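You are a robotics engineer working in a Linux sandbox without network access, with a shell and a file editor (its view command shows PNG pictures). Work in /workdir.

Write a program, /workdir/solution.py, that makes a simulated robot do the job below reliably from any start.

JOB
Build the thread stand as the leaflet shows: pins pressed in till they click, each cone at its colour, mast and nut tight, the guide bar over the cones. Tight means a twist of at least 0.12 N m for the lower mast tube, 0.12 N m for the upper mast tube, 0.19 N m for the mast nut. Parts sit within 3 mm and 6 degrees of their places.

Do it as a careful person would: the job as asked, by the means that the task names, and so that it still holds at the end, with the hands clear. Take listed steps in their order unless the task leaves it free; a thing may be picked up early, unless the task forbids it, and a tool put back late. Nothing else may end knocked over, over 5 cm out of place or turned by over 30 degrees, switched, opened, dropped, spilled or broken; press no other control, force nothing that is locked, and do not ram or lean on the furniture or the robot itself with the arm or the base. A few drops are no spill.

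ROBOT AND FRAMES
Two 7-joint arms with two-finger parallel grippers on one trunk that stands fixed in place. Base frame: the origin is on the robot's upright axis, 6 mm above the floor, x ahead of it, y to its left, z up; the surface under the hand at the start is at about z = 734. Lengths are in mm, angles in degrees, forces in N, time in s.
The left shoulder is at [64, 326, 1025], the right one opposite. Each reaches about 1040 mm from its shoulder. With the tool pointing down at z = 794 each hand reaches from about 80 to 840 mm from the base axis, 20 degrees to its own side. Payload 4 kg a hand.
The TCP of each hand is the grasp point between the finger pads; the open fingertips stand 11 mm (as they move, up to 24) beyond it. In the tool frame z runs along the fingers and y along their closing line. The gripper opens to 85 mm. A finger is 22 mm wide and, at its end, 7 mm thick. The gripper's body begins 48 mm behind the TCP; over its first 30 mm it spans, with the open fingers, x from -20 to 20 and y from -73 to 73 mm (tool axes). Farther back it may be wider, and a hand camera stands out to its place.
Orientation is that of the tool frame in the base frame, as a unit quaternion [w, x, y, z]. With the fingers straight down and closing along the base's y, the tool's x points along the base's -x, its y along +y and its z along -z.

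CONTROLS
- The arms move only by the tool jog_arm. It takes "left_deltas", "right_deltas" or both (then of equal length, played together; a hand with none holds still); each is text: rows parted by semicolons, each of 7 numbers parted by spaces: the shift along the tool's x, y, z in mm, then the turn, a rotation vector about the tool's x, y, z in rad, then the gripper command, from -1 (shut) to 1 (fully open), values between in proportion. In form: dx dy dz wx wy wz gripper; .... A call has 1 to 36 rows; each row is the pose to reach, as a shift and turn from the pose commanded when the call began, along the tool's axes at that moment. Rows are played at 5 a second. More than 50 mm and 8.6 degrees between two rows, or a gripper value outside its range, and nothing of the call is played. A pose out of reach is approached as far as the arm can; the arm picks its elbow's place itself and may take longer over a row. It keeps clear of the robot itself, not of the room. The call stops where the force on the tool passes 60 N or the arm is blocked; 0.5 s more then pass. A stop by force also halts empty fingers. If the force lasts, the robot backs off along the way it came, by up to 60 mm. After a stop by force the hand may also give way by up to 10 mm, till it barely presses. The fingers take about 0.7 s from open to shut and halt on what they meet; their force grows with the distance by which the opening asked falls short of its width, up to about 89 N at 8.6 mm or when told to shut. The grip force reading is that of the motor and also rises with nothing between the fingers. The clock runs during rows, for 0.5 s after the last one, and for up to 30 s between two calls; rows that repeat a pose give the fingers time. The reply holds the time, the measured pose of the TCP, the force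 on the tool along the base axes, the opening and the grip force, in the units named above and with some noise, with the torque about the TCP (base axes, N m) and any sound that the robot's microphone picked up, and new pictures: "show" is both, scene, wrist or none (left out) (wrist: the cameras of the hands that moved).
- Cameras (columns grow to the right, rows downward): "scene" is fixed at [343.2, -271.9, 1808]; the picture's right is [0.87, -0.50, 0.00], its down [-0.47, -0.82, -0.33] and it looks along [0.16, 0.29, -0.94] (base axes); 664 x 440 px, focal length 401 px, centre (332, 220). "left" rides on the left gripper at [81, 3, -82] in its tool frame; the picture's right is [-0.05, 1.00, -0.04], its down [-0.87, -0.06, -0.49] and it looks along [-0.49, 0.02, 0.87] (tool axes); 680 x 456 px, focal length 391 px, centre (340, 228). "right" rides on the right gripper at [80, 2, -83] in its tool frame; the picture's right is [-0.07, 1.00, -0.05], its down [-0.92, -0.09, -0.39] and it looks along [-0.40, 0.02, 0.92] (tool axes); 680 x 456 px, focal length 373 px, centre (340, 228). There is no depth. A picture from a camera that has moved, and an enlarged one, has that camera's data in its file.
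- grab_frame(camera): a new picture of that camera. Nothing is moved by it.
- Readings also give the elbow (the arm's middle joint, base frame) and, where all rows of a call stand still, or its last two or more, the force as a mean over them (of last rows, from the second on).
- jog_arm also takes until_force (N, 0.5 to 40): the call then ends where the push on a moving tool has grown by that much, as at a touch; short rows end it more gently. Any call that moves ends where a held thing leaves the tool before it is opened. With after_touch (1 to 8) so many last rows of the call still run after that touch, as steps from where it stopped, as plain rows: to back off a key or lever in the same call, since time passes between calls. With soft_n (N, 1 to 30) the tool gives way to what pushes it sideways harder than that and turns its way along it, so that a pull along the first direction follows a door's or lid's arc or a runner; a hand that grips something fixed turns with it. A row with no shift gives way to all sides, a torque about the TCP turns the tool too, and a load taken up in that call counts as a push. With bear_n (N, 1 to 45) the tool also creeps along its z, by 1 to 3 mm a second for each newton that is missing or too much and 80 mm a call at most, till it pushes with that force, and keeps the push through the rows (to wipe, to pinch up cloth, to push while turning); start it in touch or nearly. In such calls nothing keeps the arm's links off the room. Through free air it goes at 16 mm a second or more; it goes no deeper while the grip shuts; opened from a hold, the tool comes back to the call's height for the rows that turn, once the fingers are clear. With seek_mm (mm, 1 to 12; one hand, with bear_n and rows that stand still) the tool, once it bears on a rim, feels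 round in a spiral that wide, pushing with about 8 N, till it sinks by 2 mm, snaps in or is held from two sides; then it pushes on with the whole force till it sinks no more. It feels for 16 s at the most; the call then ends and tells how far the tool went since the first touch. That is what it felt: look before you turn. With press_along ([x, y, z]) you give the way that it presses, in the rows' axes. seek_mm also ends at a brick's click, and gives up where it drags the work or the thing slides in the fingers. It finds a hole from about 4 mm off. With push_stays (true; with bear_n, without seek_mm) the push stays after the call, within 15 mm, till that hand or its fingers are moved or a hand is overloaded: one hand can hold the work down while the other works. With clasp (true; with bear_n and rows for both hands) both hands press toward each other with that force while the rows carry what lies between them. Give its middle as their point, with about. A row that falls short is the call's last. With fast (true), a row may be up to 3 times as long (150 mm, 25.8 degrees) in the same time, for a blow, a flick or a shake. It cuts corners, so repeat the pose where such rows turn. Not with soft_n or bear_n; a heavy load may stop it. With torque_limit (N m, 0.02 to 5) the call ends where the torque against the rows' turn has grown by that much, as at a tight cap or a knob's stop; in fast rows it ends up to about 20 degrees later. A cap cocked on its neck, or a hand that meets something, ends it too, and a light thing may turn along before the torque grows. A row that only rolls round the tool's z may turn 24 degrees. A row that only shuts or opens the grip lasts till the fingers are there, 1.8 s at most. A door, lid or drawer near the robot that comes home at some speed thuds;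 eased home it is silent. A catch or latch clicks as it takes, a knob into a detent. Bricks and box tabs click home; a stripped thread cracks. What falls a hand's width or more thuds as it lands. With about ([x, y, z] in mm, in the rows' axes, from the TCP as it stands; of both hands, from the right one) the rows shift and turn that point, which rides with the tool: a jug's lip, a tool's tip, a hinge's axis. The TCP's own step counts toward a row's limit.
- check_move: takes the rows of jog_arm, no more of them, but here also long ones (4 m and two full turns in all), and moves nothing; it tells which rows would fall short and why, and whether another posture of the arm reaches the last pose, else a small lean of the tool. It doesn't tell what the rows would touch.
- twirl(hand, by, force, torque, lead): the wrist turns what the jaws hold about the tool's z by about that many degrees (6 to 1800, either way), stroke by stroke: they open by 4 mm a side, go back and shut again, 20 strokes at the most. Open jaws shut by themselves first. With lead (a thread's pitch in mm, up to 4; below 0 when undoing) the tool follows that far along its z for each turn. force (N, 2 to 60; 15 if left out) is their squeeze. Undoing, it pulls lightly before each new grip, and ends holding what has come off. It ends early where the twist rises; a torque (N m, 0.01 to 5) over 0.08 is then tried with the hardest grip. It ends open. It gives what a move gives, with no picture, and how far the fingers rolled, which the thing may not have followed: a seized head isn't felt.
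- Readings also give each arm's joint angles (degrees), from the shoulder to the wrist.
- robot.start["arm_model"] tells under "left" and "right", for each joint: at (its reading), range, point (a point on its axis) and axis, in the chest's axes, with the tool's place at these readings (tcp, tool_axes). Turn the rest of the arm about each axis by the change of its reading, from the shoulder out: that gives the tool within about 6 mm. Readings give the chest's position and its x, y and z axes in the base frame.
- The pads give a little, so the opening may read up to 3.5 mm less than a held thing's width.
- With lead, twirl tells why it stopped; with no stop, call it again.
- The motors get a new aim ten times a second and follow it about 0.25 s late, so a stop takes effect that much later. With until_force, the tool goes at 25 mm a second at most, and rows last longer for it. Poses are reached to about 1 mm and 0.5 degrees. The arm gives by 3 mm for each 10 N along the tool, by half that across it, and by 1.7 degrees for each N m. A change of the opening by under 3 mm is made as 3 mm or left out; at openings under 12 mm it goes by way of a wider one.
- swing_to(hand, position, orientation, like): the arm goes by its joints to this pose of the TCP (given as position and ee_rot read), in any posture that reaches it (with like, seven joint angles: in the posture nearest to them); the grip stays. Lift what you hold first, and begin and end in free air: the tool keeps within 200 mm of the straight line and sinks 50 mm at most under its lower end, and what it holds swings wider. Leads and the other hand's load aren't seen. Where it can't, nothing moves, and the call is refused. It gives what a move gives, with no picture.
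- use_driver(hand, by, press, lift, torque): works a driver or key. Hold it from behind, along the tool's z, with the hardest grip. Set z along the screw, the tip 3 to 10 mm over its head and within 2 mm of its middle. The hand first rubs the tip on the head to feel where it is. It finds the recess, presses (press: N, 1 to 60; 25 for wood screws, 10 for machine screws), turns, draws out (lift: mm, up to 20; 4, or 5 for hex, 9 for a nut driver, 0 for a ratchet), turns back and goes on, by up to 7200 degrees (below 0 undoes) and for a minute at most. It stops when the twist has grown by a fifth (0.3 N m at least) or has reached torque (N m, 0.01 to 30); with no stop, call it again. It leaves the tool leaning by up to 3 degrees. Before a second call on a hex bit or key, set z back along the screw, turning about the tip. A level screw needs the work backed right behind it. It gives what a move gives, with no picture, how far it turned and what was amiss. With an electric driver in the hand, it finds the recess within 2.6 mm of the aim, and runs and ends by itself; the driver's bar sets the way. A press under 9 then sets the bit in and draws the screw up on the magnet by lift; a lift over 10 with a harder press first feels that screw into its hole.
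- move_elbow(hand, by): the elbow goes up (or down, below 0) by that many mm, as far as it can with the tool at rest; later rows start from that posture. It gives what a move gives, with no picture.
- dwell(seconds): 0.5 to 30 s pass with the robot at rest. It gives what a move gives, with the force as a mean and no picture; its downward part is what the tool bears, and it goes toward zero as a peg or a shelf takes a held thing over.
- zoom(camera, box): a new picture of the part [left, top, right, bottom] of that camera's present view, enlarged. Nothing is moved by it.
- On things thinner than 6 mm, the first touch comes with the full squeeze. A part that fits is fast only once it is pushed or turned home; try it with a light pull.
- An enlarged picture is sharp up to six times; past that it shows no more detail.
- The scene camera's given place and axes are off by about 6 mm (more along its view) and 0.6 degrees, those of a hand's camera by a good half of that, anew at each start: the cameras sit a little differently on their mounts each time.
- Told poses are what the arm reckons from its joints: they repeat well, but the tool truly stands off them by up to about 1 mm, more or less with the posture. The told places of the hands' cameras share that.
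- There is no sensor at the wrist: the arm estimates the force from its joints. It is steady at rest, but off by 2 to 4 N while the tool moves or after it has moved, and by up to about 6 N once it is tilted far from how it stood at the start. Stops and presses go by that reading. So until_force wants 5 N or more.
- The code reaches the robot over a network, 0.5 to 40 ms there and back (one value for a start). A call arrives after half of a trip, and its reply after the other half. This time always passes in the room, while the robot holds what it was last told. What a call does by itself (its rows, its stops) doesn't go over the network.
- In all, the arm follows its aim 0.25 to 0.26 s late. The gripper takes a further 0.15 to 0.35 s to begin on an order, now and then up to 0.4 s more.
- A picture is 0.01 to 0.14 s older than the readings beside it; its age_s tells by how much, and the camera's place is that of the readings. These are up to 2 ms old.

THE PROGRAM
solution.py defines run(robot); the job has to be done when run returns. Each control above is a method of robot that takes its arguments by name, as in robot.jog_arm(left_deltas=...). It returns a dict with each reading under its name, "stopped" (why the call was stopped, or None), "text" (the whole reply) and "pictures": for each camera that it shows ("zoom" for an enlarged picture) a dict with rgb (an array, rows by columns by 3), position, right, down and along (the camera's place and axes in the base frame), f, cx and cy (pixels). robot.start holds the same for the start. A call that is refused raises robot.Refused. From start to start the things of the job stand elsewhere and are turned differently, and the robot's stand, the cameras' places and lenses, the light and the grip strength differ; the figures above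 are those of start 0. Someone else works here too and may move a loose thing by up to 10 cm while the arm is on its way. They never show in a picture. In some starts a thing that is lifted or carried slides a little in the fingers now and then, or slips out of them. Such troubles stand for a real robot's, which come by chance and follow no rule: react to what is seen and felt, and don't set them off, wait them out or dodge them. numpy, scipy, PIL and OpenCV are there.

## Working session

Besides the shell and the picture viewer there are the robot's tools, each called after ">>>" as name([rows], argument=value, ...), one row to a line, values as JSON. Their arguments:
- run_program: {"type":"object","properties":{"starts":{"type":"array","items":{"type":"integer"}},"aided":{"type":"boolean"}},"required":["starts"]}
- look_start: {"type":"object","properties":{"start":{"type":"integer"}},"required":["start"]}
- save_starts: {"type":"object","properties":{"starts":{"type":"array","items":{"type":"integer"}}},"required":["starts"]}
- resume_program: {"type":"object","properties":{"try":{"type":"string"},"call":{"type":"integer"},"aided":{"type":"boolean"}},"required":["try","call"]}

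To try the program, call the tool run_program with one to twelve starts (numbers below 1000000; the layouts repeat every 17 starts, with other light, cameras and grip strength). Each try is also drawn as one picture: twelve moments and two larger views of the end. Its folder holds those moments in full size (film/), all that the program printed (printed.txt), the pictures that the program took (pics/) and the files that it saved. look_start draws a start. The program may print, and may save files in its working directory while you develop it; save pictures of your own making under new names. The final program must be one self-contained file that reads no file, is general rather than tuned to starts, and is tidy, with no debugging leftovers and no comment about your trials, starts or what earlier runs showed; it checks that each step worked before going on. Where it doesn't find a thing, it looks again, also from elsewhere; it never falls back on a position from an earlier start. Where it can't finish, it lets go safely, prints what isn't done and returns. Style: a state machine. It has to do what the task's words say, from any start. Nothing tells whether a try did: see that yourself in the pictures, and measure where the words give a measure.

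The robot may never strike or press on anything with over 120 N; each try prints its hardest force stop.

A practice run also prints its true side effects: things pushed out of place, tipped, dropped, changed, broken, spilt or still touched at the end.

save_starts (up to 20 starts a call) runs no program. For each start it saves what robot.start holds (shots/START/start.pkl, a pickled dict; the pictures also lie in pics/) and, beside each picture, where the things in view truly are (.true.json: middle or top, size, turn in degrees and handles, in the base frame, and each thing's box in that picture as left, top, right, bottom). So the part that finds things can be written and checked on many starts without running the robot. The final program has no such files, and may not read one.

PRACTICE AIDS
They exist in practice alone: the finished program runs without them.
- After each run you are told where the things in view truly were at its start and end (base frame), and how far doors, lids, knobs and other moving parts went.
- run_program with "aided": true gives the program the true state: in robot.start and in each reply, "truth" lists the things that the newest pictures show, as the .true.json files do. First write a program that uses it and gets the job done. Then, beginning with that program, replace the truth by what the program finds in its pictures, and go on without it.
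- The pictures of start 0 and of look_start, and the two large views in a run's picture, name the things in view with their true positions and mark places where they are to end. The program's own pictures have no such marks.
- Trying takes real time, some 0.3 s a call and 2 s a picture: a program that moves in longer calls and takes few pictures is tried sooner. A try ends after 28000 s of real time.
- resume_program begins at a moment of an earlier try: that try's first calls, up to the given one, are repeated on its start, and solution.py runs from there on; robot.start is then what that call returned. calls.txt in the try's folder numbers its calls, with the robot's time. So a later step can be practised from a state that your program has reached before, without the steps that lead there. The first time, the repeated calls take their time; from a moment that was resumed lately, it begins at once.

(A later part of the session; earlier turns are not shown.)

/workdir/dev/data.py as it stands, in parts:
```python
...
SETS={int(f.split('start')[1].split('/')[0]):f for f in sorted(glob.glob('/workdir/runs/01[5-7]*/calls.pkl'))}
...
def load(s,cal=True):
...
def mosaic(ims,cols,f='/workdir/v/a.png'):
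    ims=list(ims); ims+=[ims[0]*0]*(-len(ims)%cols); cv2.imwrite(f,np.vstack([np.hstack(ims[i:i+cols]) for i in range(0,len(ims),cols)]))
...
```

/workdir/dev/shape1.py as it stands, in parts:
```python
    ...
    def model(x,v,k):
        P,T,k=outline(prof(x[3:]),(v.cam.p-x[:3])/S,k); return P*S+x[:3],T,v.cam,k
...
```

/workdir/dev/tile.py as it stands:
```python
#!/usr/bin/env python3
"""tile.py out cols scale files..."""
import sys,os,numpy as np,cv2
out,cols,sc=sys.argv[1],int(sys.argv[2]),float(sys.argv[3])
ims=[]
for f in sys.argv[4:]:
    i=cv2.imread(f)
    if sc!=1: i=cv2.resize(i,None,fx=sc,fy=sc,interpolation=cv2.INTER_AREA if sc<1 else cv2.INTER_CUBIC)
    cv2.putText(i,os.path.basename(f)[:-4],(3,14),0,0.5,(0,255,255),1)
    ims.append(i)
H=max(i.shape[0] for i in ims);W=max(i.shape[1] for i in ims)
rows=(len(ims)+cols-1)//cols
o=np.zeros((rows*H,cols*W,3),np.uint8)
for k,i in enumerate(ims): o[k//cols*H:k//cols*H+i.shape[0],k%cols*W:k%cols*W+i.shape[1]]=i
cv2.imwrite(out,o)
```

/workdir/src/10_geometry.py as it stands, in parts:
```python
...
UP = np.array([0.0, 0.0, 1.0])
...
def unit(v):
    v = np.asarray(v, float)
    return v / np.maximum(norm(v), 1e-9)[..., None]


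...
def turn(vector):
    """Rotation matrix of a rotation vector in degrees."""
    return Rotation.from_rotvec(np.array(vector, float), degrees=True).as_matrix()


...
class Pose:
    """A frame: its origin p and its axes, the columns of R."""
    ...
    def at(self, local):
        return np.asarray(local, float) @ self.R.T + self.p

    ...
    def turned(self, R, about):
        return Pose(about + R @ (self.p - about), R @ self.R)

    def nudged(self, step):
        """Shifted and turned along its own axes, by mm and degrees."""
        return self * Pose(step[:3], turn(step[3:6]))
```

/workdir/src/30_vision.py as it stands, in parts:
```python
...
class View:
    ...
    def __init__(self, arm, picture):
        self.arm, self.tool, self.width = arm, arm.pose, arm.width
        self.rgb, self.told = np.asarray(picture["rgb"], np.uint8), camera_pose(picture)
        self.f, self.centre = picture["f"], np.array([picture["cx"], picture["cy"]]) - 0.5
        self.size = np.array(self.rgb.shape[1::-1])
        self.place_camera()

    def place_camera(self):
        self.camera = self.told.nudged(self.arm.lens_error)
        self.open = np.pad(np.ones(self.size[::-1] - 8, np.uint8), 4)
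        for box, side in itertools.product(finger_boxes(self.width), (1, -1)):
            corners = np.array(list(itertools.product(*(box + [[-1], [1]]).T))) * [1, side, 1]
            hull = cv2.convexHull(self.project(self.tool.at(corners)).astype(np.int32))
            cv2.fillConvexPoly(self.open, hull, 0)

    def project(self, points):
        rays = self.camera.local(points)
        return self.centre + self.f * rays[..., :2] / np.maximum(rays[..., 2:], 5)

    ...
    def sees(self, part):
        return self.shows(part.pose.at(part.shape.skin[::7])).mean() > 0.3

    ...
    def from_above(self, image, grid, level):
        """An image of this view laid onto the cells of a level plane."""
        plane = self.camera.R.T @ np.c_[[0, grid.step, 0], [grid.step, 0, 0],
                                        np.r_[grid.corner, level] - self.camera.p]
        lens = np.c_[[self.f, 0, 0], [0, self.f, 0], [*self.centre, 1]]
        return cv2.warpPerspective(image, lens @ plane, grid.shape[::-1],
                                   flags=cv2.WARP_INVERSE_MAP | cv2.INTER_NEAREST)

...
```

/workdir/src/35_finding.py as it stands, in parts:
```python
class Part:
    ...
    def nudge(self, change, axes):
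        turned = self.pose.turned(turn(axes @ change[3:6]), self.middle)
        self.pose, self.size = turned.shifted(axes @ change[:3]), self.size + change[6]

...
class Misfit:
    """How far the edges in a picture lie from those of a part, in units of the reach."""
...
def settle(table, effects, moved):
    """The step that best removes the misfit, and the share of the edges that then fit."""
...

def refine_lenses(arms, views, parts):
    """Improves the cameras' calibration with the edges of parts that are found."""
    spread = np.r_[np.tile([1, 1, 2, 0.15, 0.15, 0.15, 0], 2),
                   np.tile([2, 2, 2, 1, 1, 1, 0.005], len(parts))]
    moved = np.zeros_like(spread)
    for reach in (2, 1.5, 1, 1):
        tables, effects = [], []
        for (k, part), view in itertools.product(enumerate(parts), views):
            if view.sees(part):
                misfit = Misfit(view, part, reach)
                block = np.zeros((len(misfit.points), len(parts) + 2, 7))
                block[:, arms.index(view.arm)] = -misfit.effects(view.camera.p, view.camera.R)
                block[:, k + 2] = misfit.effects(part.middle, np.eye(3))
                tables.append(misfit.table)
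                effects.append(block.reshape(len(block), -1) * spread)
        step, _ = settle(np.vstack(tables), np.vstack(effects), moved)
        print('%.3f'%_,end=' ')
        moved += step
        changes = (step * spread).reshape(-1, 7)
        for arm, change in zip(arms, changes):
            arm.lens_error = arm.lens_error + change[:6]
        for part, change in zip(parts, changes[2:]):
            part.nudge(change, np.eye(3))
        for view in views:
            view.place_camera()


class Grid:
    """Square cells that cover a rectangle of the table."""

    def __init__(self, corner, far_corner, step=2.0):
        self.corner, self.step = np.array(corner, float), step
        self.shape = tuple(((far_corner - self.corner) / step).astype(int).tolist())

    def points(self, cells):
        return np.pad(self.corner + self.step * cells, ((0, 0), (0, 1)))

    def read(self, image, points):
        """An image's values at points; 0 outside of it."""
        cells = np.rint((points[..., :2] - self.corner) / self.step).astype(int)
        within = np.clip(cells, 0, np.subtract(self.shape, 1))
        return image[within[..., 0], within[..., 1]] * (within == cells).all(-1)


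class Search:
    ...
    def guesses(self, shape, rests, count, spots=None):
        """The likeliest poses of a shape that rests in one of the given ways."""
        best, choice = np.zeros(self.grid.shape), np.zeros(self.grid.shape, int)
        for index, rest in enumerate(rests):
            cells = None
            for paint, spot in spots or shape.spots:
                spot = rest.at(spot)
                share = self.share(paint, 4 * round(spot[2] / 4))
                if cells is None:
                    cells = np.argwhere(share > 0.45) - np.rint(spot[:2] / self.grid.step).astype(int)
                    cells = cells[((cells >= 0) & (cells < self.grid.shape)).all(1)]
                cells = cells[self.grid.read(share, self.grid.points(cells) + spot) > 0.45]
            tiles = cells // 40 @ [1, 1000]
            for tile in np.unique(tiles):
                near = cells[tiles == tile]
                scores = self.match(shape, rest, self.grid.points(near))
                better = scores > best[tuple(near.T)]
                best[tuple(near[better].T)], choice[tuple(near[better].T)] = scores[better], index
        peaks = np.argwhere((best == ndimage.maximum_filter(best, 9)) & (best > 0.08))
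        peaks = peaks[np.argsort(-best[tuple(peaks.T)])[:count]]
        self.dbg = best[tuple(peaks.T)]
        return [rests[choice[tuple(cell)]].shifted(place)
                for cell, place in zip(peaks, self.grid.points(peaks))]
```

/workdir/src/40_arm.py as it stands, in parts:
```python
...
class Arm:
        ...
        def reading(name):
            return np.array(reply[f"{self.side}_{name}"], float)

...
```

```bash
cd /workdir && cat src/40_arm.py dev/s1.py dev/data.py dev/rec.py
```

```text
# -------------------------------------------------------------------- arms

UPPER_ARM, FOREARM, WRIST = 420.8, 314.4, 309.6
OPEN = 85.0


class Setback(Exception):
    """A step did not work and has to be tried anew."""


def tool_axes(yaw, lean=(0, 0, 0)):
    """The tool pointing down, its camera toward yaw, then leant by a turn."""
    return turn(lean) @ turn(np.multiply.outer(yaw, UP)) @ np.diag([1.0, -1.0, -1.0])


class Arm:
    def __init__(self, robot, side):
        self.robot, self.side = robot, side
        self.sign = 1 if side == "left" else -1
        self.shoulder = robot.start["chest position"] + np.array([60, 330 * self.sign, 0])
        self.read(robot.start)
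        self.opening = OPEN
        picture = robot.start["pictures"][side]
        self.lens = self.pose.inverse() * camera_pose(picture)
        self.lens_error = np.zeros(6)
        self.focal, self.middle = picture["f"], np.array([picture["cx"], picture["cy"]])

    def read(self, reply):
        def reading(name):
            return np.array(reply[f"{self.side}_{name}"], float)

        R = Rotation.from_quat(np.roll(reading("ee_rot"), -1)).as_matrix()
        self.pose = Pose(reading("position"), R)
        self.width, self.force = float(reading("width")), reading("wrist_force")
        self.joints = reading("joint angles")
        return reply

    def posture(self, p, R):
        """Stretch of the arm, bend and roll of its wrist, with the elbow up."""
        span = p - WRIST * R[..., 2] - self.shoulder
        stretch = norm(span)
        cosine = (FOREARM**2 + stretch**2 - UPPER_ARM**2) / (2 * FOREARM * stretch)
        rise = (np.arcsin(span[..., 2] / stretch) - np.arccos(np.clip(cosine, -1, 1)))[..., None]
        forearm = heading(azimuth(span)) * np.cos(rise) + UP * np.sin(rise)
        roll = np.degrees(np.arctan2(dot(forearm, R[..., 1]), dot(forearm, R[..., 0])))
        return stretch, angle_between(forearm, R[..., 2]), roll

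    def strain(self, p, R):
        """0 for an easy pose of the tool, 1 at the limits of the joints."""
        stretch, bend, roll = self.posture(p, R)
        return np.max([(stretch - 660) / 62, (320 - stretch) / 50, (bend - 98) / 16,
                       (30 - bend) / 18, (abs(roll) - 120) / 42, 0 * roll], axis=0)

    def course(self, stops, step=48.0, angle=8.2):
        """Poses, a row apart, that lead through the stops and ease into each."""
        def coordinates(pose):
            lean = Rotation.from_matrix(swing(-UP, pose.axis)).as_rotvec(degrees=True)
            roll = self.posture(pose.p, pose.R)[2]
            if np.allclose(pose.R, self.pose.R, atol=0.05) and norm(pose.p - self.pose.p) < 250:
                roll = -self.sign * self.joints[6]
            near = azimuth(pose.p - self.shoulder) + roll
            return np.r_[pose.p, lean, near + wrap(azimuth(turn(-lean) @ pose.R[:, 0]) - near)]

        poses = []
        for a, b in itertools.pairwise(map(coordinates, stops)):
            move = b - a
            rows = max(norm(move[:3]) / step, (norm(move[3:6]) + abs(move[6])) / angle)
            if rows > 1e-3:
                speeds = np.r_[0.6, np.ones(int(np.ceil(max(rows - 1.35, 0)))), 0.6, 0.15]
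                for c in a + np.outer(np.cumsum(speeds) / speeds.sum(), move):
                    poses.append(Pose(c[:3], tool_axes(c[6], c[3:6])))
        return poses + stops[-1:]

    def deltas(self, poses):
        rows = []
        for pose in poses:
            step = self.pose.inverse() * pose
            row = [*step.p, *Rotation.from_matrix(step.R).as_rotvec(), 2 * self.opening / OPEN - 1]
            rows.append(" ".join(f"{value:.5f}" for value in row))
        return {f"{self.side}_deltas": ";".join(rows)}

    def jog(self, poses, **options):
        return self.read(self.robot.jog_arm(**self.deltas(poses), **options))

    def move(self, *stops, step=48.0, brisk=False):
        poses = self.course([self.pose, *stops], step, 16.0 if brisk else 8.2)
        while poses:
            count = 1
            while (count < min(36, len(poses))
                   and angle_between(poses[count].R[:, 0], self.pose.R[:, 0]) < 160):
                count += 1
            stopped = self.jog(poses[:count], **({"fast": True} if brisk else {}))["stopped"]
            if stopped:
                raise Setback(f"the {self.side} arm stopped: {stopped}")
            if norm(self.pose.p - poses[count - 1].p) > 15:
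                raise Setback(f"the {self.side} arm fell short")
            poses = poses[count:]

    def unfold(self, pose):
        """Goes to a pose in free air by the joints, and ends with the elbow up."""
        _, bend, roll = self.posture(pose.p, pose.R)
        like = [-self.sign * azimuth(pose.p - WRIST * pose.axis - self.shoulder),
                25, 0, 75, 0, bend, -self.sign * roll]
        self.read(self.robot.swing_to(
            hand=self.side, position=pose.p.tolist(), like=[float(a) for a in like],
            orientation=np.roll(Rotation.from_matrix(pose.R).as_quat(), 1).tolist()))

    def viewpoint(self, target, yaw, slant, distance):
        """The tool's pose from which its camera looks at a point."""
        pitch = angle_between(self.lens.axis, UP)
        R = tool_axes(yaw, heading(yaw + 90.0) * (slant - pitch))
        return Pose(target - R @ self.lens.at(UP * distance), R)

    def snap(self, target=None, zoom=1.0):
        """A picture of the hand's camera, enlarged round the target if asked."""
        if zoom <= 1.2:
            return View(self, self.robot.grab_frame(camera=self.side)["pictures"][self.side])
        ray = (self.pose * self.lens).local(target)
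        half = self.middle / min(zoom, 6)
        spot = np.clip(self.middle + self.focal * ray[:2] / ray[2], half, 2 * self.middle - half)
        box = np.r_[spot - half, spot + half].astype(int).tolist()
        return View(self, self.robot.zoom(camera=self.side, box=box)["pictures"]["zoom"])

def camera_pose(p): return Pose(p['position'],Rotation.from_matrix(np.stack([p['right'],p['down'],p['along']],1)).as_matrix())
class View:
    def __init__(s,a,p): pass
def tour(a):
    for yaw in(145,122): yield a.viewpoint(np.array([830,0,830.]),yaw*a.sign,55,560)
    ys=(500,280,60) if a.sign>0 else (-580,-320,-60)
    for k,spin in enumerate((130,0,-130)):
        for y in ys[::(-1)**k]:
            T=np.array([570,y,745.]); az=azimuth(T-a.shoulder)
            c=[a.viewpoint(T,az+spin*a.sign+d,sl,370) for sl in(25,18,32,10) for d in(0,15,-15,30,-30)]
            yield next((p for p in c if a.strain(p.p,p.R)<.9),None) or min(c,key=lambda p:a.strain(p.p,p.R))
def run(robot):
    A=[Arm(robot,s) for s in('left','right')]
    for a in A[::-1]:
        p=next(tour(a))
        if robot.start[a.side+'_joint angles'][1]<0: a.unfold(p)
        else: a.move(p,brisk=True)
    for a in A:
        P=list(tour(a))
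        for p in P:
            a.move(p,brisk=True); a.snap()
            if norm(a.pose.p-p.p)>3: print('off',a.pose.p-p.p)
        b=[x for l in robot.log if not isinstance(l[2],str) and l[2].get('truth') for x in (l[2]['truth']['things'] if isinstance(l[2]['truth'],dict) else l[2]['truth']) if 'base' in x['name']][-1]
        T=np.array(b['centre'],float)
        for yaw in(-100*a.sign,100*a.sign):
            c=[a.viewpoint(T,yaw+d,sl,280) for sl in(25,15,35,5,45) for d in(0,20,-20,40,-40) if abs(yaw+d)>=80]; c=[p for p in c if a.strain(p.p,p.R)<.95 and p.p[2]>T[2]+145]
            if c: a.move(c[0],brisk=True); a.snap()
        if a.sign>0: a.move(P[1],brisk=True)
import glob,pickle,sys,time,os
for f in sorted(glob.glob('/workdir/src/*.py')): exec(compile(open(f).read(),f,'exec'))
np.set_printoptions(precision=2,suppress=True,linewidth=220)
cv2.setNumThreads(1)
def unpack(r):
    if isinstance(r,str): return r
    r=dict(r); r['pictures']={k:{**p,'rgb':cv2.imdecode(p['png'],1)} for k,p in r['pictures'].items()}; return r
class Fake: pass
SETS={int(f.split('start')[1].split('/')[0]):f for f in sorted(glob.glob('/workdir/runs/01[5-7]*/calls.pkl'))}
SETS.pop(33)
def load(s,cal=True):
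    f=SETS.get(s,s); L=pickle.load(open(f,'rb')); rb=Fake(); rb.start=unpack(L[0][2]); A=[Arm(rb,k) for k in('left','right')]; V=[]; T=[]
    for n,kw,r,t in L:
        if isinstance(r,str): continue
        for x in r.get('truth') or []:
            if not any(y['name']==x['name'] and norm(np.subtract(y['centre'],x['centre']))<15 for y in T): T.append(x)
        if 'left_position' in r:
            for a in A: a.read(r)
        if n=='grab_frame': a=A[kw['camera']=='right']; V.append(View(a,unpack(r)['pictures'][a.side]))
    pts=None; c=f.replace('calls.pkl','cal.pkl')
    if cal:
        if not os.path.exists(c): pts=calibrate(A,V); pickle.dump(([a.lens_error for a in A],pts),open(c,'wb'))
        e,pts=pickle.load(open(c,'rb'))
        for a,x in zip(A,e): a.lens_error=x
        for v in V: v.place_camera()
    return A,V,T,pts
def overlay(v,parts,crop=None,sc=1,reach=1):
    im=v.rgb[...,::-1].copy(); o=np.zeros(2)
    if crop is not None:
        c,h=crop; h=h*v.f/v.camera.local(c)[2]; o=v.project(c)-h; sc=sc/(2*h)
        im=cv2.warpAffine(im,np.array([[sc,0,-o[0]*sc],[0,sc,-o[1]*sc]]),(int(round(2*h*sc)),)*2,flags=cv2.INTER_CUBIC)
    for p in parts:
        if not v.sees(p): continue
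        m=Misfit(v,p,reach)
        for q,(e,a,l) in zip((v.project(m.points)-o)*sc,m.table):
            if l>0: cv2.circle(im,tuple(np.round(q*16).astype(int)),14,(0,255,0) if a*np.exp(-e*e)>.3 else (0,0,255),-1,cv2.LINE_AA,4)
    return im
def mosaic(ims,cols,f='/workdir/v/a.png'):
    ims=list(ims); ims+=[ims[0]*0]*(-len(ims)%cols); cv2.imwrite(f,np.vstack([np.hstack(ims[i:i+cols]) for i in range(0,len(ims),cols)]))
def truthparts(s,V,T):
    p,R,z=pickle.load(open(SETS[s].replace('calls','base'),'rb')); out=[Part(Base(z),Pose(p,R))]
    K=[(Lathe(c,CONE,c,z),c+' th') for c in COLOURS]+[(Lathe('hold',HOLDER,'black',z),'holder'),(Lathe('up',UPPER,'brass',z),'upper'),(Lathe('low',LOWER,'steel',z),'lower'),(Lathe('pin',PIN,'steel',z),'spool pin'),(Lathe('nut',NUT,'black',z),'nut')]
    for sh,key in K: out+=[Part(sh,Pose(x['centre']-sh.middle)) for x in T if key in x['name'] and 'board' not in x['name'] and x['tilt']==0]
    return out

# ---- recorder (development only)
import pickle as _pk, time as _tm, traceback as _tb
def _pack(r):
    r=dict(r); r['pictures']={k:{**{a:b for a,b in p.items() if a!='rgb'},'png':cv2.imencode('.png',np.ascontiguousarray(p['rgb']))[1]} for k,p in (r.get('pictures') or {}).items()}; return r
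class _Rec:
    def __init__(s,robot): s._r=robot; s.Refused=robot.Refused; s.start=robot.start; s.log=[('start',{},_pack(robot.start),0)]; s.t0=_tm.time()
    def __getattr__(s,name):
        def call(**kw):
            t=_tm.time()
            try: r=getattr(s._r,name)(**kw)
            except s.Refused as e: s.log.append((name,kw,str(e),0)); raise
            s.log.append((name,kw,_pack(r),_tm.time()-t)); return r
        return call
_run=run
def run(robot):
    global print
    import builtins
    np.set_printoptions(precision=2,suppress=True,linewidth=200)
    r=_Rec(robot)
    print=lambda *a,**k: builtins.print(f'[{len(r.log)-1} {_tm.time()-r.t0:.0f}s]',*a,**k)
    try: _run(r)
    finally: _pk.dump(r.log,open('calls.pkl','wb'))
```

```bash
cd /workdir && cat dev/t2.py dev/t4.py dev/t6.py dev/par.sh dev/ct.py; python3 -c "
import pickle,json
s=pickle.load(open('shots/1/start.pkl','rb'))
print(s.keys()); print(json.dumps(s['arm_model'],default=str)[:1800])
"; cat shots/1/pics/*scene.true.json | head -c 1500
```

```text
exec(open('/workdir/dev/data.py').read())
for s in sorted(SETS)[int(sys.argv[1])::2]:
    if s in(2,18): continue
    A,V,T,pts=load(s); t=time.time(); S=Search(V,Grid((260,-830),(920,730)))
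    b=Base(1.0); spots=[(c,b.labels[k]) for k,c in((2,'green'),(3,'blue'),(0,'red'))]+b.spots
    G=S.guesses(b,[b.rest(0,w,l) for l in range(720,765,8) for w in range(0,360,2)],3,spots); t1=time.time()
    P=[fit(b,g,V,(8,5,3,2,1,1),(6,6,6),(0,0,2),.03) for g in G]
    tb=[x for x in T if 'base' in x['name']][0]
    print(s,'%.1f %.1f'%(t1-t,time.time()-t1),S.dbg,[(round(float(p.score),2)) for p in P],P[0].pose.p-[*tb['centre'][:2],tb['foot_top_z'][0]+17.3*P[0].size],'%.1f'%wrap(azimuth(P[0].pose.R[:,0])-tb['yaw']),'%.3f %.3f'%(P[0].size,tb['size'][0]/261.6),flush=True)
    pickle.dump((P[0].pose.p,P[0].pose.R,P[0].size),open(SETS[s].replace('calls','base'),'wb'))
exec(open('/workdir/dev/data.py').read())
sel=[int(a) for a in sys.argv[2:]] or [s for s in sorted(SETS) if s not in(2,18)]
for s in sel[int(sys.argv[1])::2]:
    A,V,T,pts=load(s); S=Search(V,Grid((260,-830),(920,730))); p,R,z=pickle.load(open(SETS[s].replace('calls','base'),'rb')); tab=p[2]-17.3*z
    K=[(Lathe(c,CONE,c,z),1,c+' th') for c in COLOURS]+[(Lathe('hold',HOLDER,'black',z),4,'holder'),(Lathe('up',UPPER,'brass',z),1,'upper'),(Lathe('low',LOWER,'steel',z),1,'lower'),(Lathe('pin',PIN,'steel',z),4,'spool pin'),(Lathe('nut',NUT,'black',z),1,'nut'),(Bar(z),1,'bar')]
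    known=[]; o=f'{s}'
    for sh,n,key in K:
        t=time.time(); tr=[x for x in T if key in x['name'] and 'board' not in x['name']]
        if key=='bar': rests=[sh.rest(2,w,tab+10.5) for w in range(0,360,3)]
        else: rests=[sh.rest(0,0,tab+l) for l in(0,9.5)]
        G=S.guesses(sh,rests,n+3)
        P=[fit(sh,g,V,(3,2,1.5,1,1),(2,2,2),(2,2,2*(key=='bar')),screens=known) for g in G]
        o+=f' |{sh.name} {time.time()-t:.0f}s'
        for q,d in zip(P,S.dbg):
            e=min([norm(q.middle-x['centre']) for x in tr]+[99]); ok=e<(9 if key=='bar' else 4)
            if ok or q.score>.25: o+=' %s%d/%d'%('' if ok else 'x',d*100,q.score*100)
            if ok: known.append(q)
    print(o,flush=True)
exec(open('/workdir/dev/data.py').read())
_i=View.__init__
def init(s,a,p): _i(s,a,p); s.q=a.joints; s.age=p.get('age_s')
View.__init__=init
def axes(a,q):
    m=a.robot.start['arm_model'][a.side]; T=Pose(); o=[]
    for p,ax,d in zip(np.array(m['point']),np.array(m['axis']),q-m['at']):
        o.append((T.at(p)+a.robot.start['chest position'],T.R@ax)); T=T*Pose().turned(turn(ax*d),p)
    return o
def go(s,mode):
    A,V,T,pts=load(s); P=truthparts(s,V,T); n=len(P)
    ex={'none':[0]*7,'joint':[.06]*7,'root':[.5,.5,.5,.06,.06,.06,0],'f':[.5,1,0,0,0,0,0]}[mode]
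    spread=np.r_[np.tile([1,1,2,.15,.15,.15,0],2),np.tile(ex,2),np.tile([2,2,2,1,1,1,.005],n)]; moved=0*spread; X=np.zeros((2,7))
    for v in V: v.t0=v.told; v.ax=axes(v.arm,v.q); v.f0=v.f
    for reach in(3,2,2,1.5,1,1):
        tb,ef=[],[]
        for (k,p),v in itertools.product(enumerate(P),V):
            if v.sees(p):
                m=Misfit(v,p,reach); b=np.zeros((len(m.points),n+4,7)); i=A.index(v.arm)
                b[:,i]=-m.effects(v.camera.p,v.camera.R); b[:,k+4]=m.effects(p.middle,np.eye(3))
                if mode=='joint': b[:,2+i]=np.stack([-m.effects(q,np.eye(3))[:,3:6]@ax for q,ax in v.ax],1)
                if mode=='root': b[:,2+i]=-m.effects(v.arm.shoulder,np.eye(3))
                if mode=='f':
                    l=v.camera.local(m.points); g=dot(m.pull@v.camera.R,l*[1,1,0])/100; b[:,2+i,0]=g
                tb.append(m.table); ef.append(b.reshape(len(b),-1)*spread)
        st,sc=settle(np.vstack(tb),np.vstack(ef),moved); moved+=st; c=(st*spread).reshape(-1,7); X+=c[2:4]
        for a,x in zip(A,c): a.lens_error=a.lens_error+x[:6]
        for p,x in zip(P,c[4:]): p.nudge(x,np.eye(3))
        for v in V:
            x=X[A.index(v.arm)]; t=v.t0
            if mode=='joint':
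                for (q,ax),d in zip(v.ax,x): t=t.turned(turn(ax*d),q)
            if mode=='root': t=t.turned(turn(x[3:6]),v.arm.shoulder).shifted(x[:3])
            if mode=='f': v.f=v.f0*(1+x[0]/100)
            v.told=t; v.place_camera()
    print(s,mode,'%.3f'%sc,X[0],X[1],A[0].lens_error,A[1].lens_error,flush=True)
for s in [26,20,28,35][int(sys.argv[1])::2]:
    for mode in('none','joint','root','f'): go(s,mode)
export OMP_NUM_THREADS=1 OPENBLAS_NUM_THREADS=1; f=$1; shift; python3 dev/$f.py 0 "$@" > v/o0.txt 2>&1 & python3 dev/$f.py 1 "$@" > v/o1.txt 2>&1; wait; cat v/o0.txt v/o1.txt
#!/usr/bin/env python3
"""ct.py run out cols scale [from to]: tile pictures of a run"""
import sys,glob,os
run,out,cols,sc=sys.argv[1:5]; a,b=(int(sys.argv[5]),int(sys.argv[6])) if len(sys.argv)>5 else (1,99999)
d=glob.glob(f'/workdir/runs/{run}')[0]
f=sorted((int(os.path.basename(p).split('_')[0]),p) for p in glob.glob(d+'/pics/*.png'))
os.execvp('python3',['python3','/workdir/dev/tile.py',out,cols,sc]+[p for n,p in f if a<=n<=b])
dict_keys(['stopped', 'text', 'time_s', 'left_position', 'left_ee_rot', 'left_wrist_force', 'left_moment', 'left_width', 'left_grip_force', 'left_joint angles', 'left_elbow', 'right_position', 'right_ee_rot', 'right_wrist_force', 'right_moment', 'right_width', 'right_grip_force', 'right_joint angles', 'right_elbow', 'chest position', 'chest axes', 'pictures', 'arm_model'])
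{"left": {"at": [8.04, 19.38, -28.89, 79.81, 9.32, 83.16, 143.37], "range": [[-175.0, 175.0], [-126.0, 126.0], [-175.0, 175.0], [2.0, 145.0], [-175.0, 175.0], [-117.0, 117.0], [-175.0, 175.0]], "point": [[60.0, 330.0, -128.4], [60.8, 335.3, 0.0], [130.8, 331.9, 198.5], [196.3, 317.0, 397.9], [358.6, 188.3, 374.1], [442.9, 125.4, 361.5], [442.8, 125.3, 194.0]], "axis": [[0.0, 0.0, -1.0], [0.1399, 0.9902, 0.0], [0.3286, -0.0464, 0.9433], [0.5738, 0.8031, -0.1604], [0.7965, -0.5928, -0.1192], [0.5971, 0.8022, 0.0004], [0.0001, 0.0004, -1.0]], "slides": [false, false, false, false, false, false, false], "tcp": [442.8, 125.3, 52.0], "tool_axes": [[-1.0, 0.0005, -0.0001], [0.0005, 1.0, 0.0004], [0.0001, 0.0004, -1.0]]}, "right": {"at": [-48.28, 29.8, -82.39, 86.95, 29.5, 88.8, 146.39], "range": [[-175.0, 175.0], [-126.0, 126.0], [-175.0, 175.0], [2.0, 145.0], [-175.0, 175.0], [-117.0, 117.0], [-175.0, 175.0]], "point": [[60.0, -330.0, -128.4], [56.0, -333.6, 0.0], [120.8, -415.9, 182.6], [187.4, -489.2, 368.3], [357.9, -369.3, 367.3], [446.0, -310.5, 365.3], [446.1, -310.2, 197.8]], "axis": [[0.0, 0.0, 1.0], [0.7464, 0.6655, 0.0], [-0.3307, 0.3709, -0.8678], [-0.4735, 0.7302, 0.4926], [-0.8328, -0.5533, 0.0195], [-0.5534, 0.8329, 0.0003], [-0.001, -0.0011, 1.0]], "slides": [false, false, false, false, false, false, false], "tcp": [446.3, -310.0, 55.8], "tool_axes": [[-1.0, 0.0002, -0.001], [0.0002, 1.0, 0.0011], [0.001, 0.0011, -1.0]]}}
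{"time_s": 0.0, "things": [{"name": "thread stand base", "centre": [598.0, -135.0, 744.0], "size": [253.0, 98.0, 26.0], "yaw": 152.0, "tilt": 0, "foot_top_z": [731.0, 757.0], "box": [310, 207, 424, 282]}, {"name": "cone holder", "centre": [551.0, 313.0, 746.0], "size": [36.0, 36.0, 30.0], "yaw": 12.0, "tilt": 0, "foot_top_z": [731.0, 761.0], "box": [191, 373, 220, 407]}, {"name": "red thread cone", "centre": [463.0, -417.0, 781.0], "size": [50.0, 47.0, 83.0], "yaw": -178.0, "tilt": 0, "foot_top_z": [740.0, 822.0], "box": [475, 167, 500, 210]}, {"name": "cone holder", "centre": [615.0, 228.0, 755.0], "size": [36.0, 36.0, 30.0], "yaw": -105.0, "tilt": 0, "foot_top_z": [740.0, 770.0], "box": [204, 317, 230, 346]}, {"name": "yellow thread cone", "centre": [560.0, -464.0, 781.0], "size": [50.0, 47.0, 83.0], "yaw": -56.0, "tilt": 0, "foot_top_z": [740.0, 822.0], "box": [442, 153, 464, 192]}, {"name": "cone holder", "centre": [564.0, 199.0, 755.0], "size": [36.0, 36.0, 30.0], "yaw": -29.0, "tilt": 0, "foot_top_z": [740.0, 770.0], "box": [245, 319, 271, 348]}, {"name": "green thread cone", "centre": [515.0, -523.0, 781.0], "size": [50.0, 47.0, 83.0], "yaw": 177.0, "tilt": 0, "foot_top_z": [740.0, 822.0], "box": [471, 149, 493, 187]}, {"name": "cone holder", "centre": [512.0, 119.0, 755.0], "size": [36.0, 36.0, 30.0], "yaw": -37.0, "tilt": 0, "foot_top_z": [740.0, 770.0], "box": [309, 303, 334, 331]}, {"name": "blue thread cone", "centre": [559.0, -626.0, 773.0], "size": [50.0, 47.0, 
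```

View /workdir/start0/pics/000_scene.png

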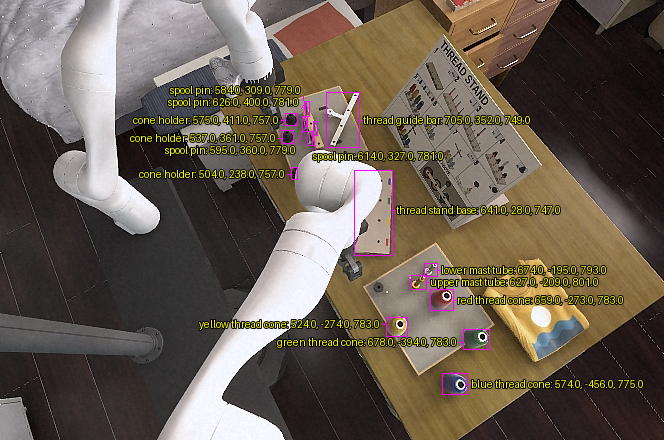

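```bash
cd /workdir && python3 dev/ct.py '017_start30' v/a.png 5 0.5
```

```text
(no output)
```

View /workdir/v/a.png

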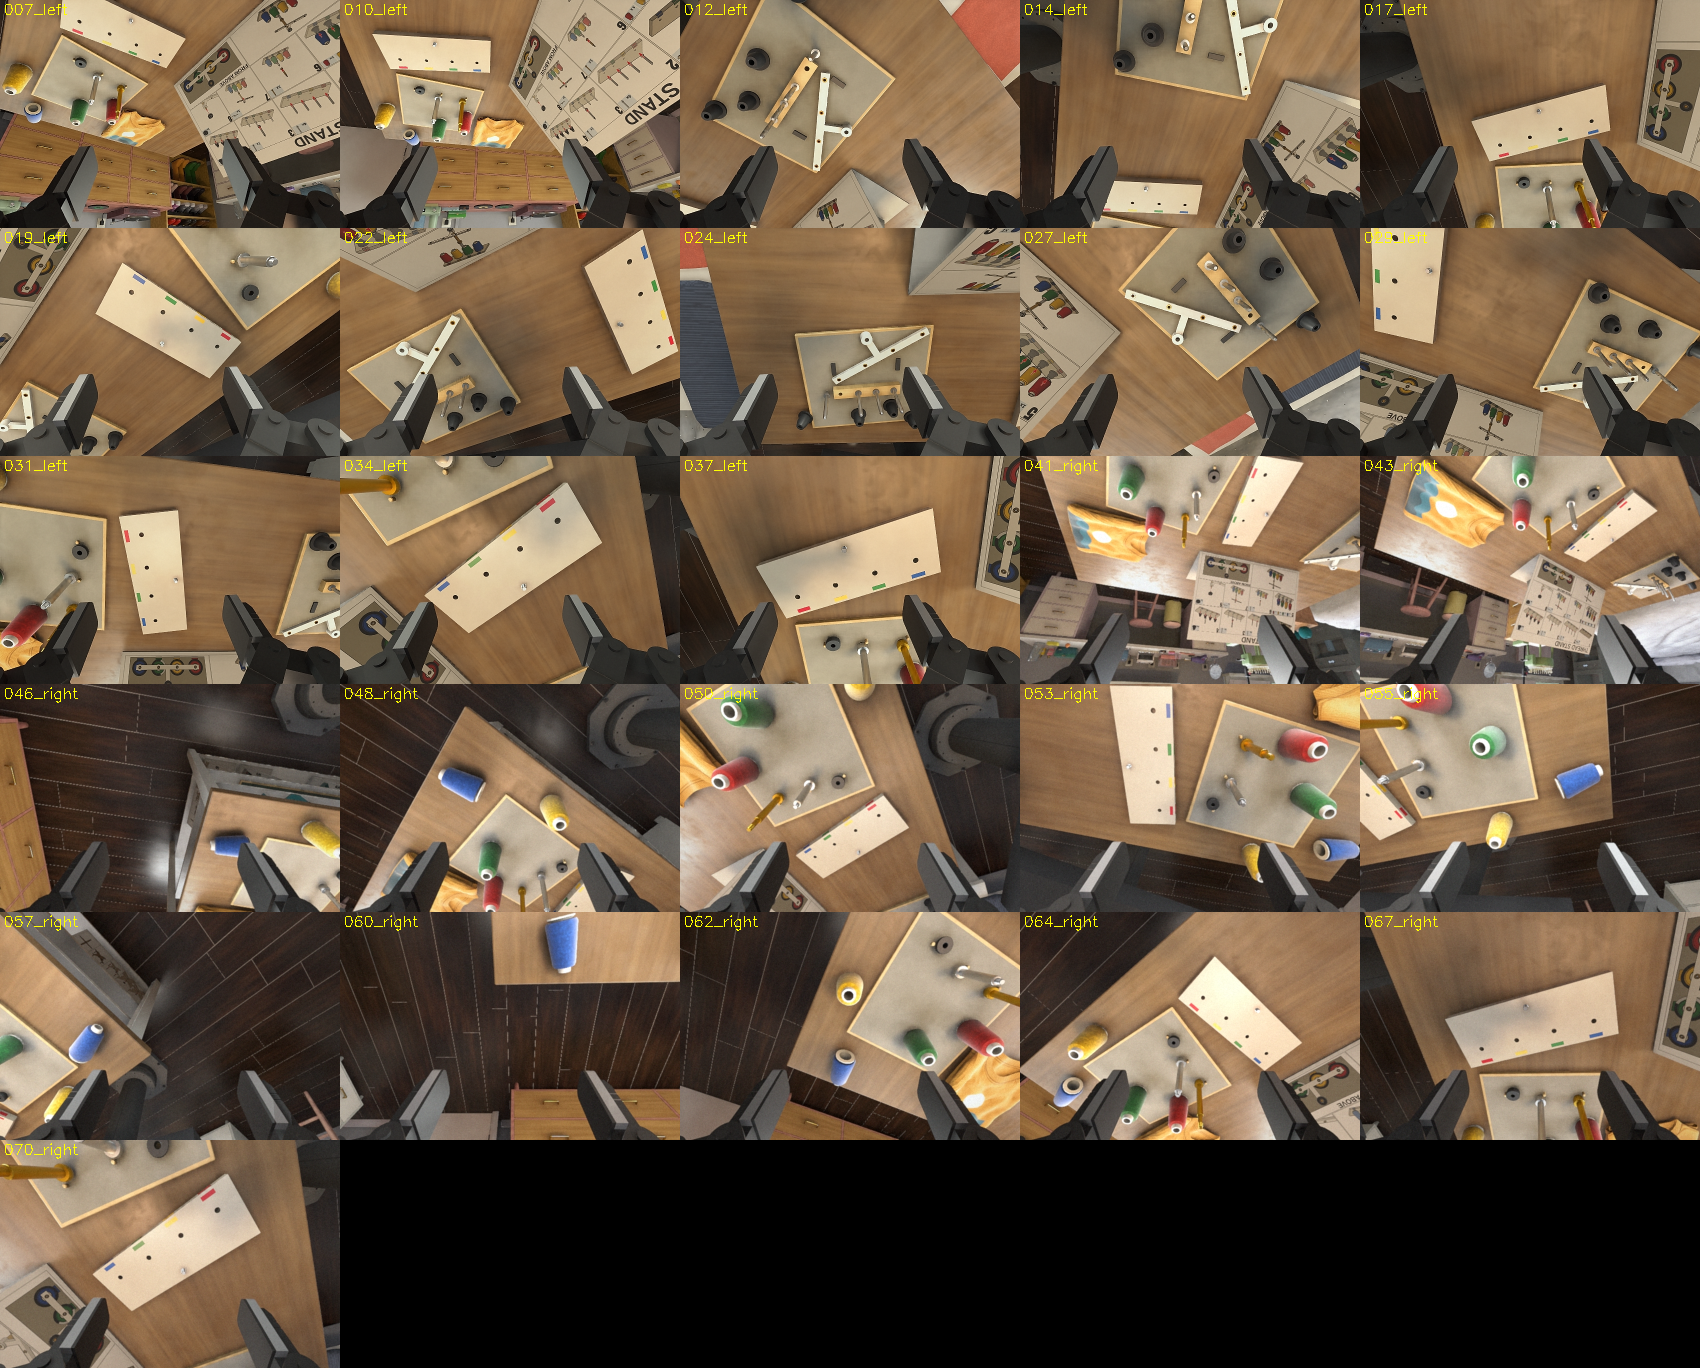

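```bash
cd /workdir && python3 - <<'E'
import re
p='src/40_arm.py'; s=open(p).read()
s=s.replace('''        self.shoulder = robot.start["chest position"] + np.array([60, 330 * self.sign, 0])
        self.read(robot.start)
''','''        self.model = robot.start["arm_model"][side]
        self.chest = Pose(robot.start["chest position"], np.transpose(robot.start["chest axes"]))
        self.shoulder = self.chest.at([*self.model["point"][0][:2], 0])
        self.lens_error, self.joint_error = np.zeros(6), np.zeros(7)
        self.read(robot.start)
''').replace('''        self.lens_error = np.zeros(6)
        self.focal''','''        self.focal''')
s=s.replace('''        self.pose = Pose(reading("position"), R)
        self.width, self.force = float(reading("width")), reading("wrist_force")
        self.joints = reading("joint angles")
        return reply
''','''        self.told, self.elbow = Pose(reading("position"), R), reading("elbow")
        self.width, self.joints = float(reading("width")), reading("joint angles")
        self.hinges, link = [], self.chest
        for point, axis, angle in zip(self.model["point"], self.model["axis"],
                                      self.joints - self.model["at"]):
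            self.hinges.append((link.at(point), link.R @ axis))
            link = link * Pose().turned(turn(angle * unit(axis)), np.array(point))
        self.pose = self.trued(self.told, self.hinges)
        return reply

    def trued(self, pose, hinges):
        """A pose that the arm has told, rid of the errors of its joints' readings."""
        for (point, axis), error in zip(hinges, self.joint_error):
            pose = pose.turned(turn(axis * error), point)
        return pose
''')
open(p,'w').write(s)
p='src/30_vision.py'; s=open(p).read()
s=s.replace('''self.arm, self.tool, self.width = arm, arm.pose, arm.width''','''self.arm, self.tool, self.hinges, self.width = arm, arm.told, arm.hinges, arm.width''')
s=s.replace('''        self.camera = self.told.nudged(self.arm.lens_error)
''','''        self.camera = self.arm.trued(self.told, self.hinges).nudged(self.arm.lens_error)
        tool = self.arm.trued(self.tool, self.hinges)
''').replace('self.project(self.tool.at(corners))','self.project(tool.at(corners))')
open(p,'w').write(s)
p='src/35_finding.py'; s=open(p).read()
a=s.index('def refine_lenses'); b=s.index('class Grid')
s=s[:a]+'''def refine_calibration(arms, views, parts):
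    """Improves the errors of the cameras and the joints with the edges of parts that are found."""
    spread = np.r_[np.tile([1, 1, 2, 0.15, 0.15, 0.15, 0], 2), np.full(14, 0.06),
                   np.tile([2, 2, 2, 1, 1, 1, 0.005], len(parts))]
    moved = np.zeros_like(spread)
    for reach in (3, 2, 1.5, 1, 1):
        tables, effects = [], []
        for (k, part), view in itertools.product(enumerate(parts), views):
            if view.sees(part):
                misfit, side = Misfit(view, part, reach), arms.index(view.arm)
                block = np.zeros((len(misfit.points), 4 + len(parts), 7))
                block[:, side] = -misfit.effects(view.camera.p, view.camera.R)
                for joint, (point, axis) in enumerate(view.hinges):
                    block[:, 2 + side, joint] = -misfit.effects(point, np.eye(3))[:, 3:6] @ axis
                block[:, 4 + k] = misfit.effects(part.middle, np.eye(3))
                tables.append(misfit.table)
                effects.append(block.reshape(len(block), -1) * spread)
        step, _ = settle(np.vstack(tables), np.vstack(effects), moved)
        moved += step
        changes = (step * spread).reshape(-1, 7)
        for side, arm in enumerate(arms):
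            arm.lens_error += changes[side, :6]
            arm.joint_error += changes[2 + side]
        for part, change in zip(parts, changes[4:]):
            part.nudge(change, np.eye(3))
        for view in views:
            view.place_camera()


'''+s[b:]
s=s.replace("        self.dbg = best[tuple(peaks.T)]\n","")
open(p,'w').write(s)
E
cat > dev/t7.py <<'E'
exec(open('/workdir/dev/data.py').read())
ims=[]
for s in [s for s in sorted(SETS) if s not in(2,18)][int(sys.argv[1])::2]:
    A,V,T,pts=load(s); p,R,z=pickle.load(open(SETS[s].replace('calls','base'),'rb')); tab=p[2]-17.3*z
    g=Grid((260,-830),(1160,730)); seen=0; ed=0
    for v in V:
        light=np.log(cv2.GaussianBlur(v.smooth,(0,0),1.0))
        d=cv2.morphologyEx(light,cv2.MORPH_GRADIENT,np.ones((7,7))).max(2)
        seen=seen+v.from_above(v.open,g,tab+3).astype(float); ed=ed+np.dstack([v.from_above((d>t).astype(np.uint8)&v.open,g,tab+3) for t in(.08,.12,.2)]).astype(float)
    im=((ed/np.maximum(seen,1)[...,None]>.5)*200).astype(np.uint8); im[seen<2]=60
    for q in pts:
        if q[2]>tab+25 and q[2]<tab+300: cv2.circle(im,tuple(((q[:2]-g.corner)/2).astype(int)[::-1].tolist()),2,(0,0,255),-1)
    for x in T:
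        if 'leaf' in x['name']:
            c=Pose(x['centre'],turn(UP*x['yaw'])).at(np.array([(1,1,0),(1,-1,0),(-1,-1,0),(-1,1,0)])*x['size']/2)
            cv2.polylines(im,[((c[:,:2]-g.corner)/2).astype(np.int32)[:,::-1]],True,(0,255,0),1); print(s,x['size'],x['yaw'],len(pts),z)
    cv2.putText(im,str(s),(5,25),0,.9,(0,255,255),2)
    ims.append(cv2.resize(im,None,fx=.6,fy=.6,interpolation=cv2.INTER_AREA))
mosaic(ims,4,f'/workdir/v/m{sys.argv[1]}.png')
E
timeout 500 sh dev/par.sh t7; python3 -c "
import cv2,numpy as np
cv2.imwrite('v/a.png',np.vstack([cv2.imread(f'v/m{i}.png') for i in(0,1)]))"
```

```text
27 [420.0, 193.0, 265.0] -106.0 1422 0.9604513140027833
```

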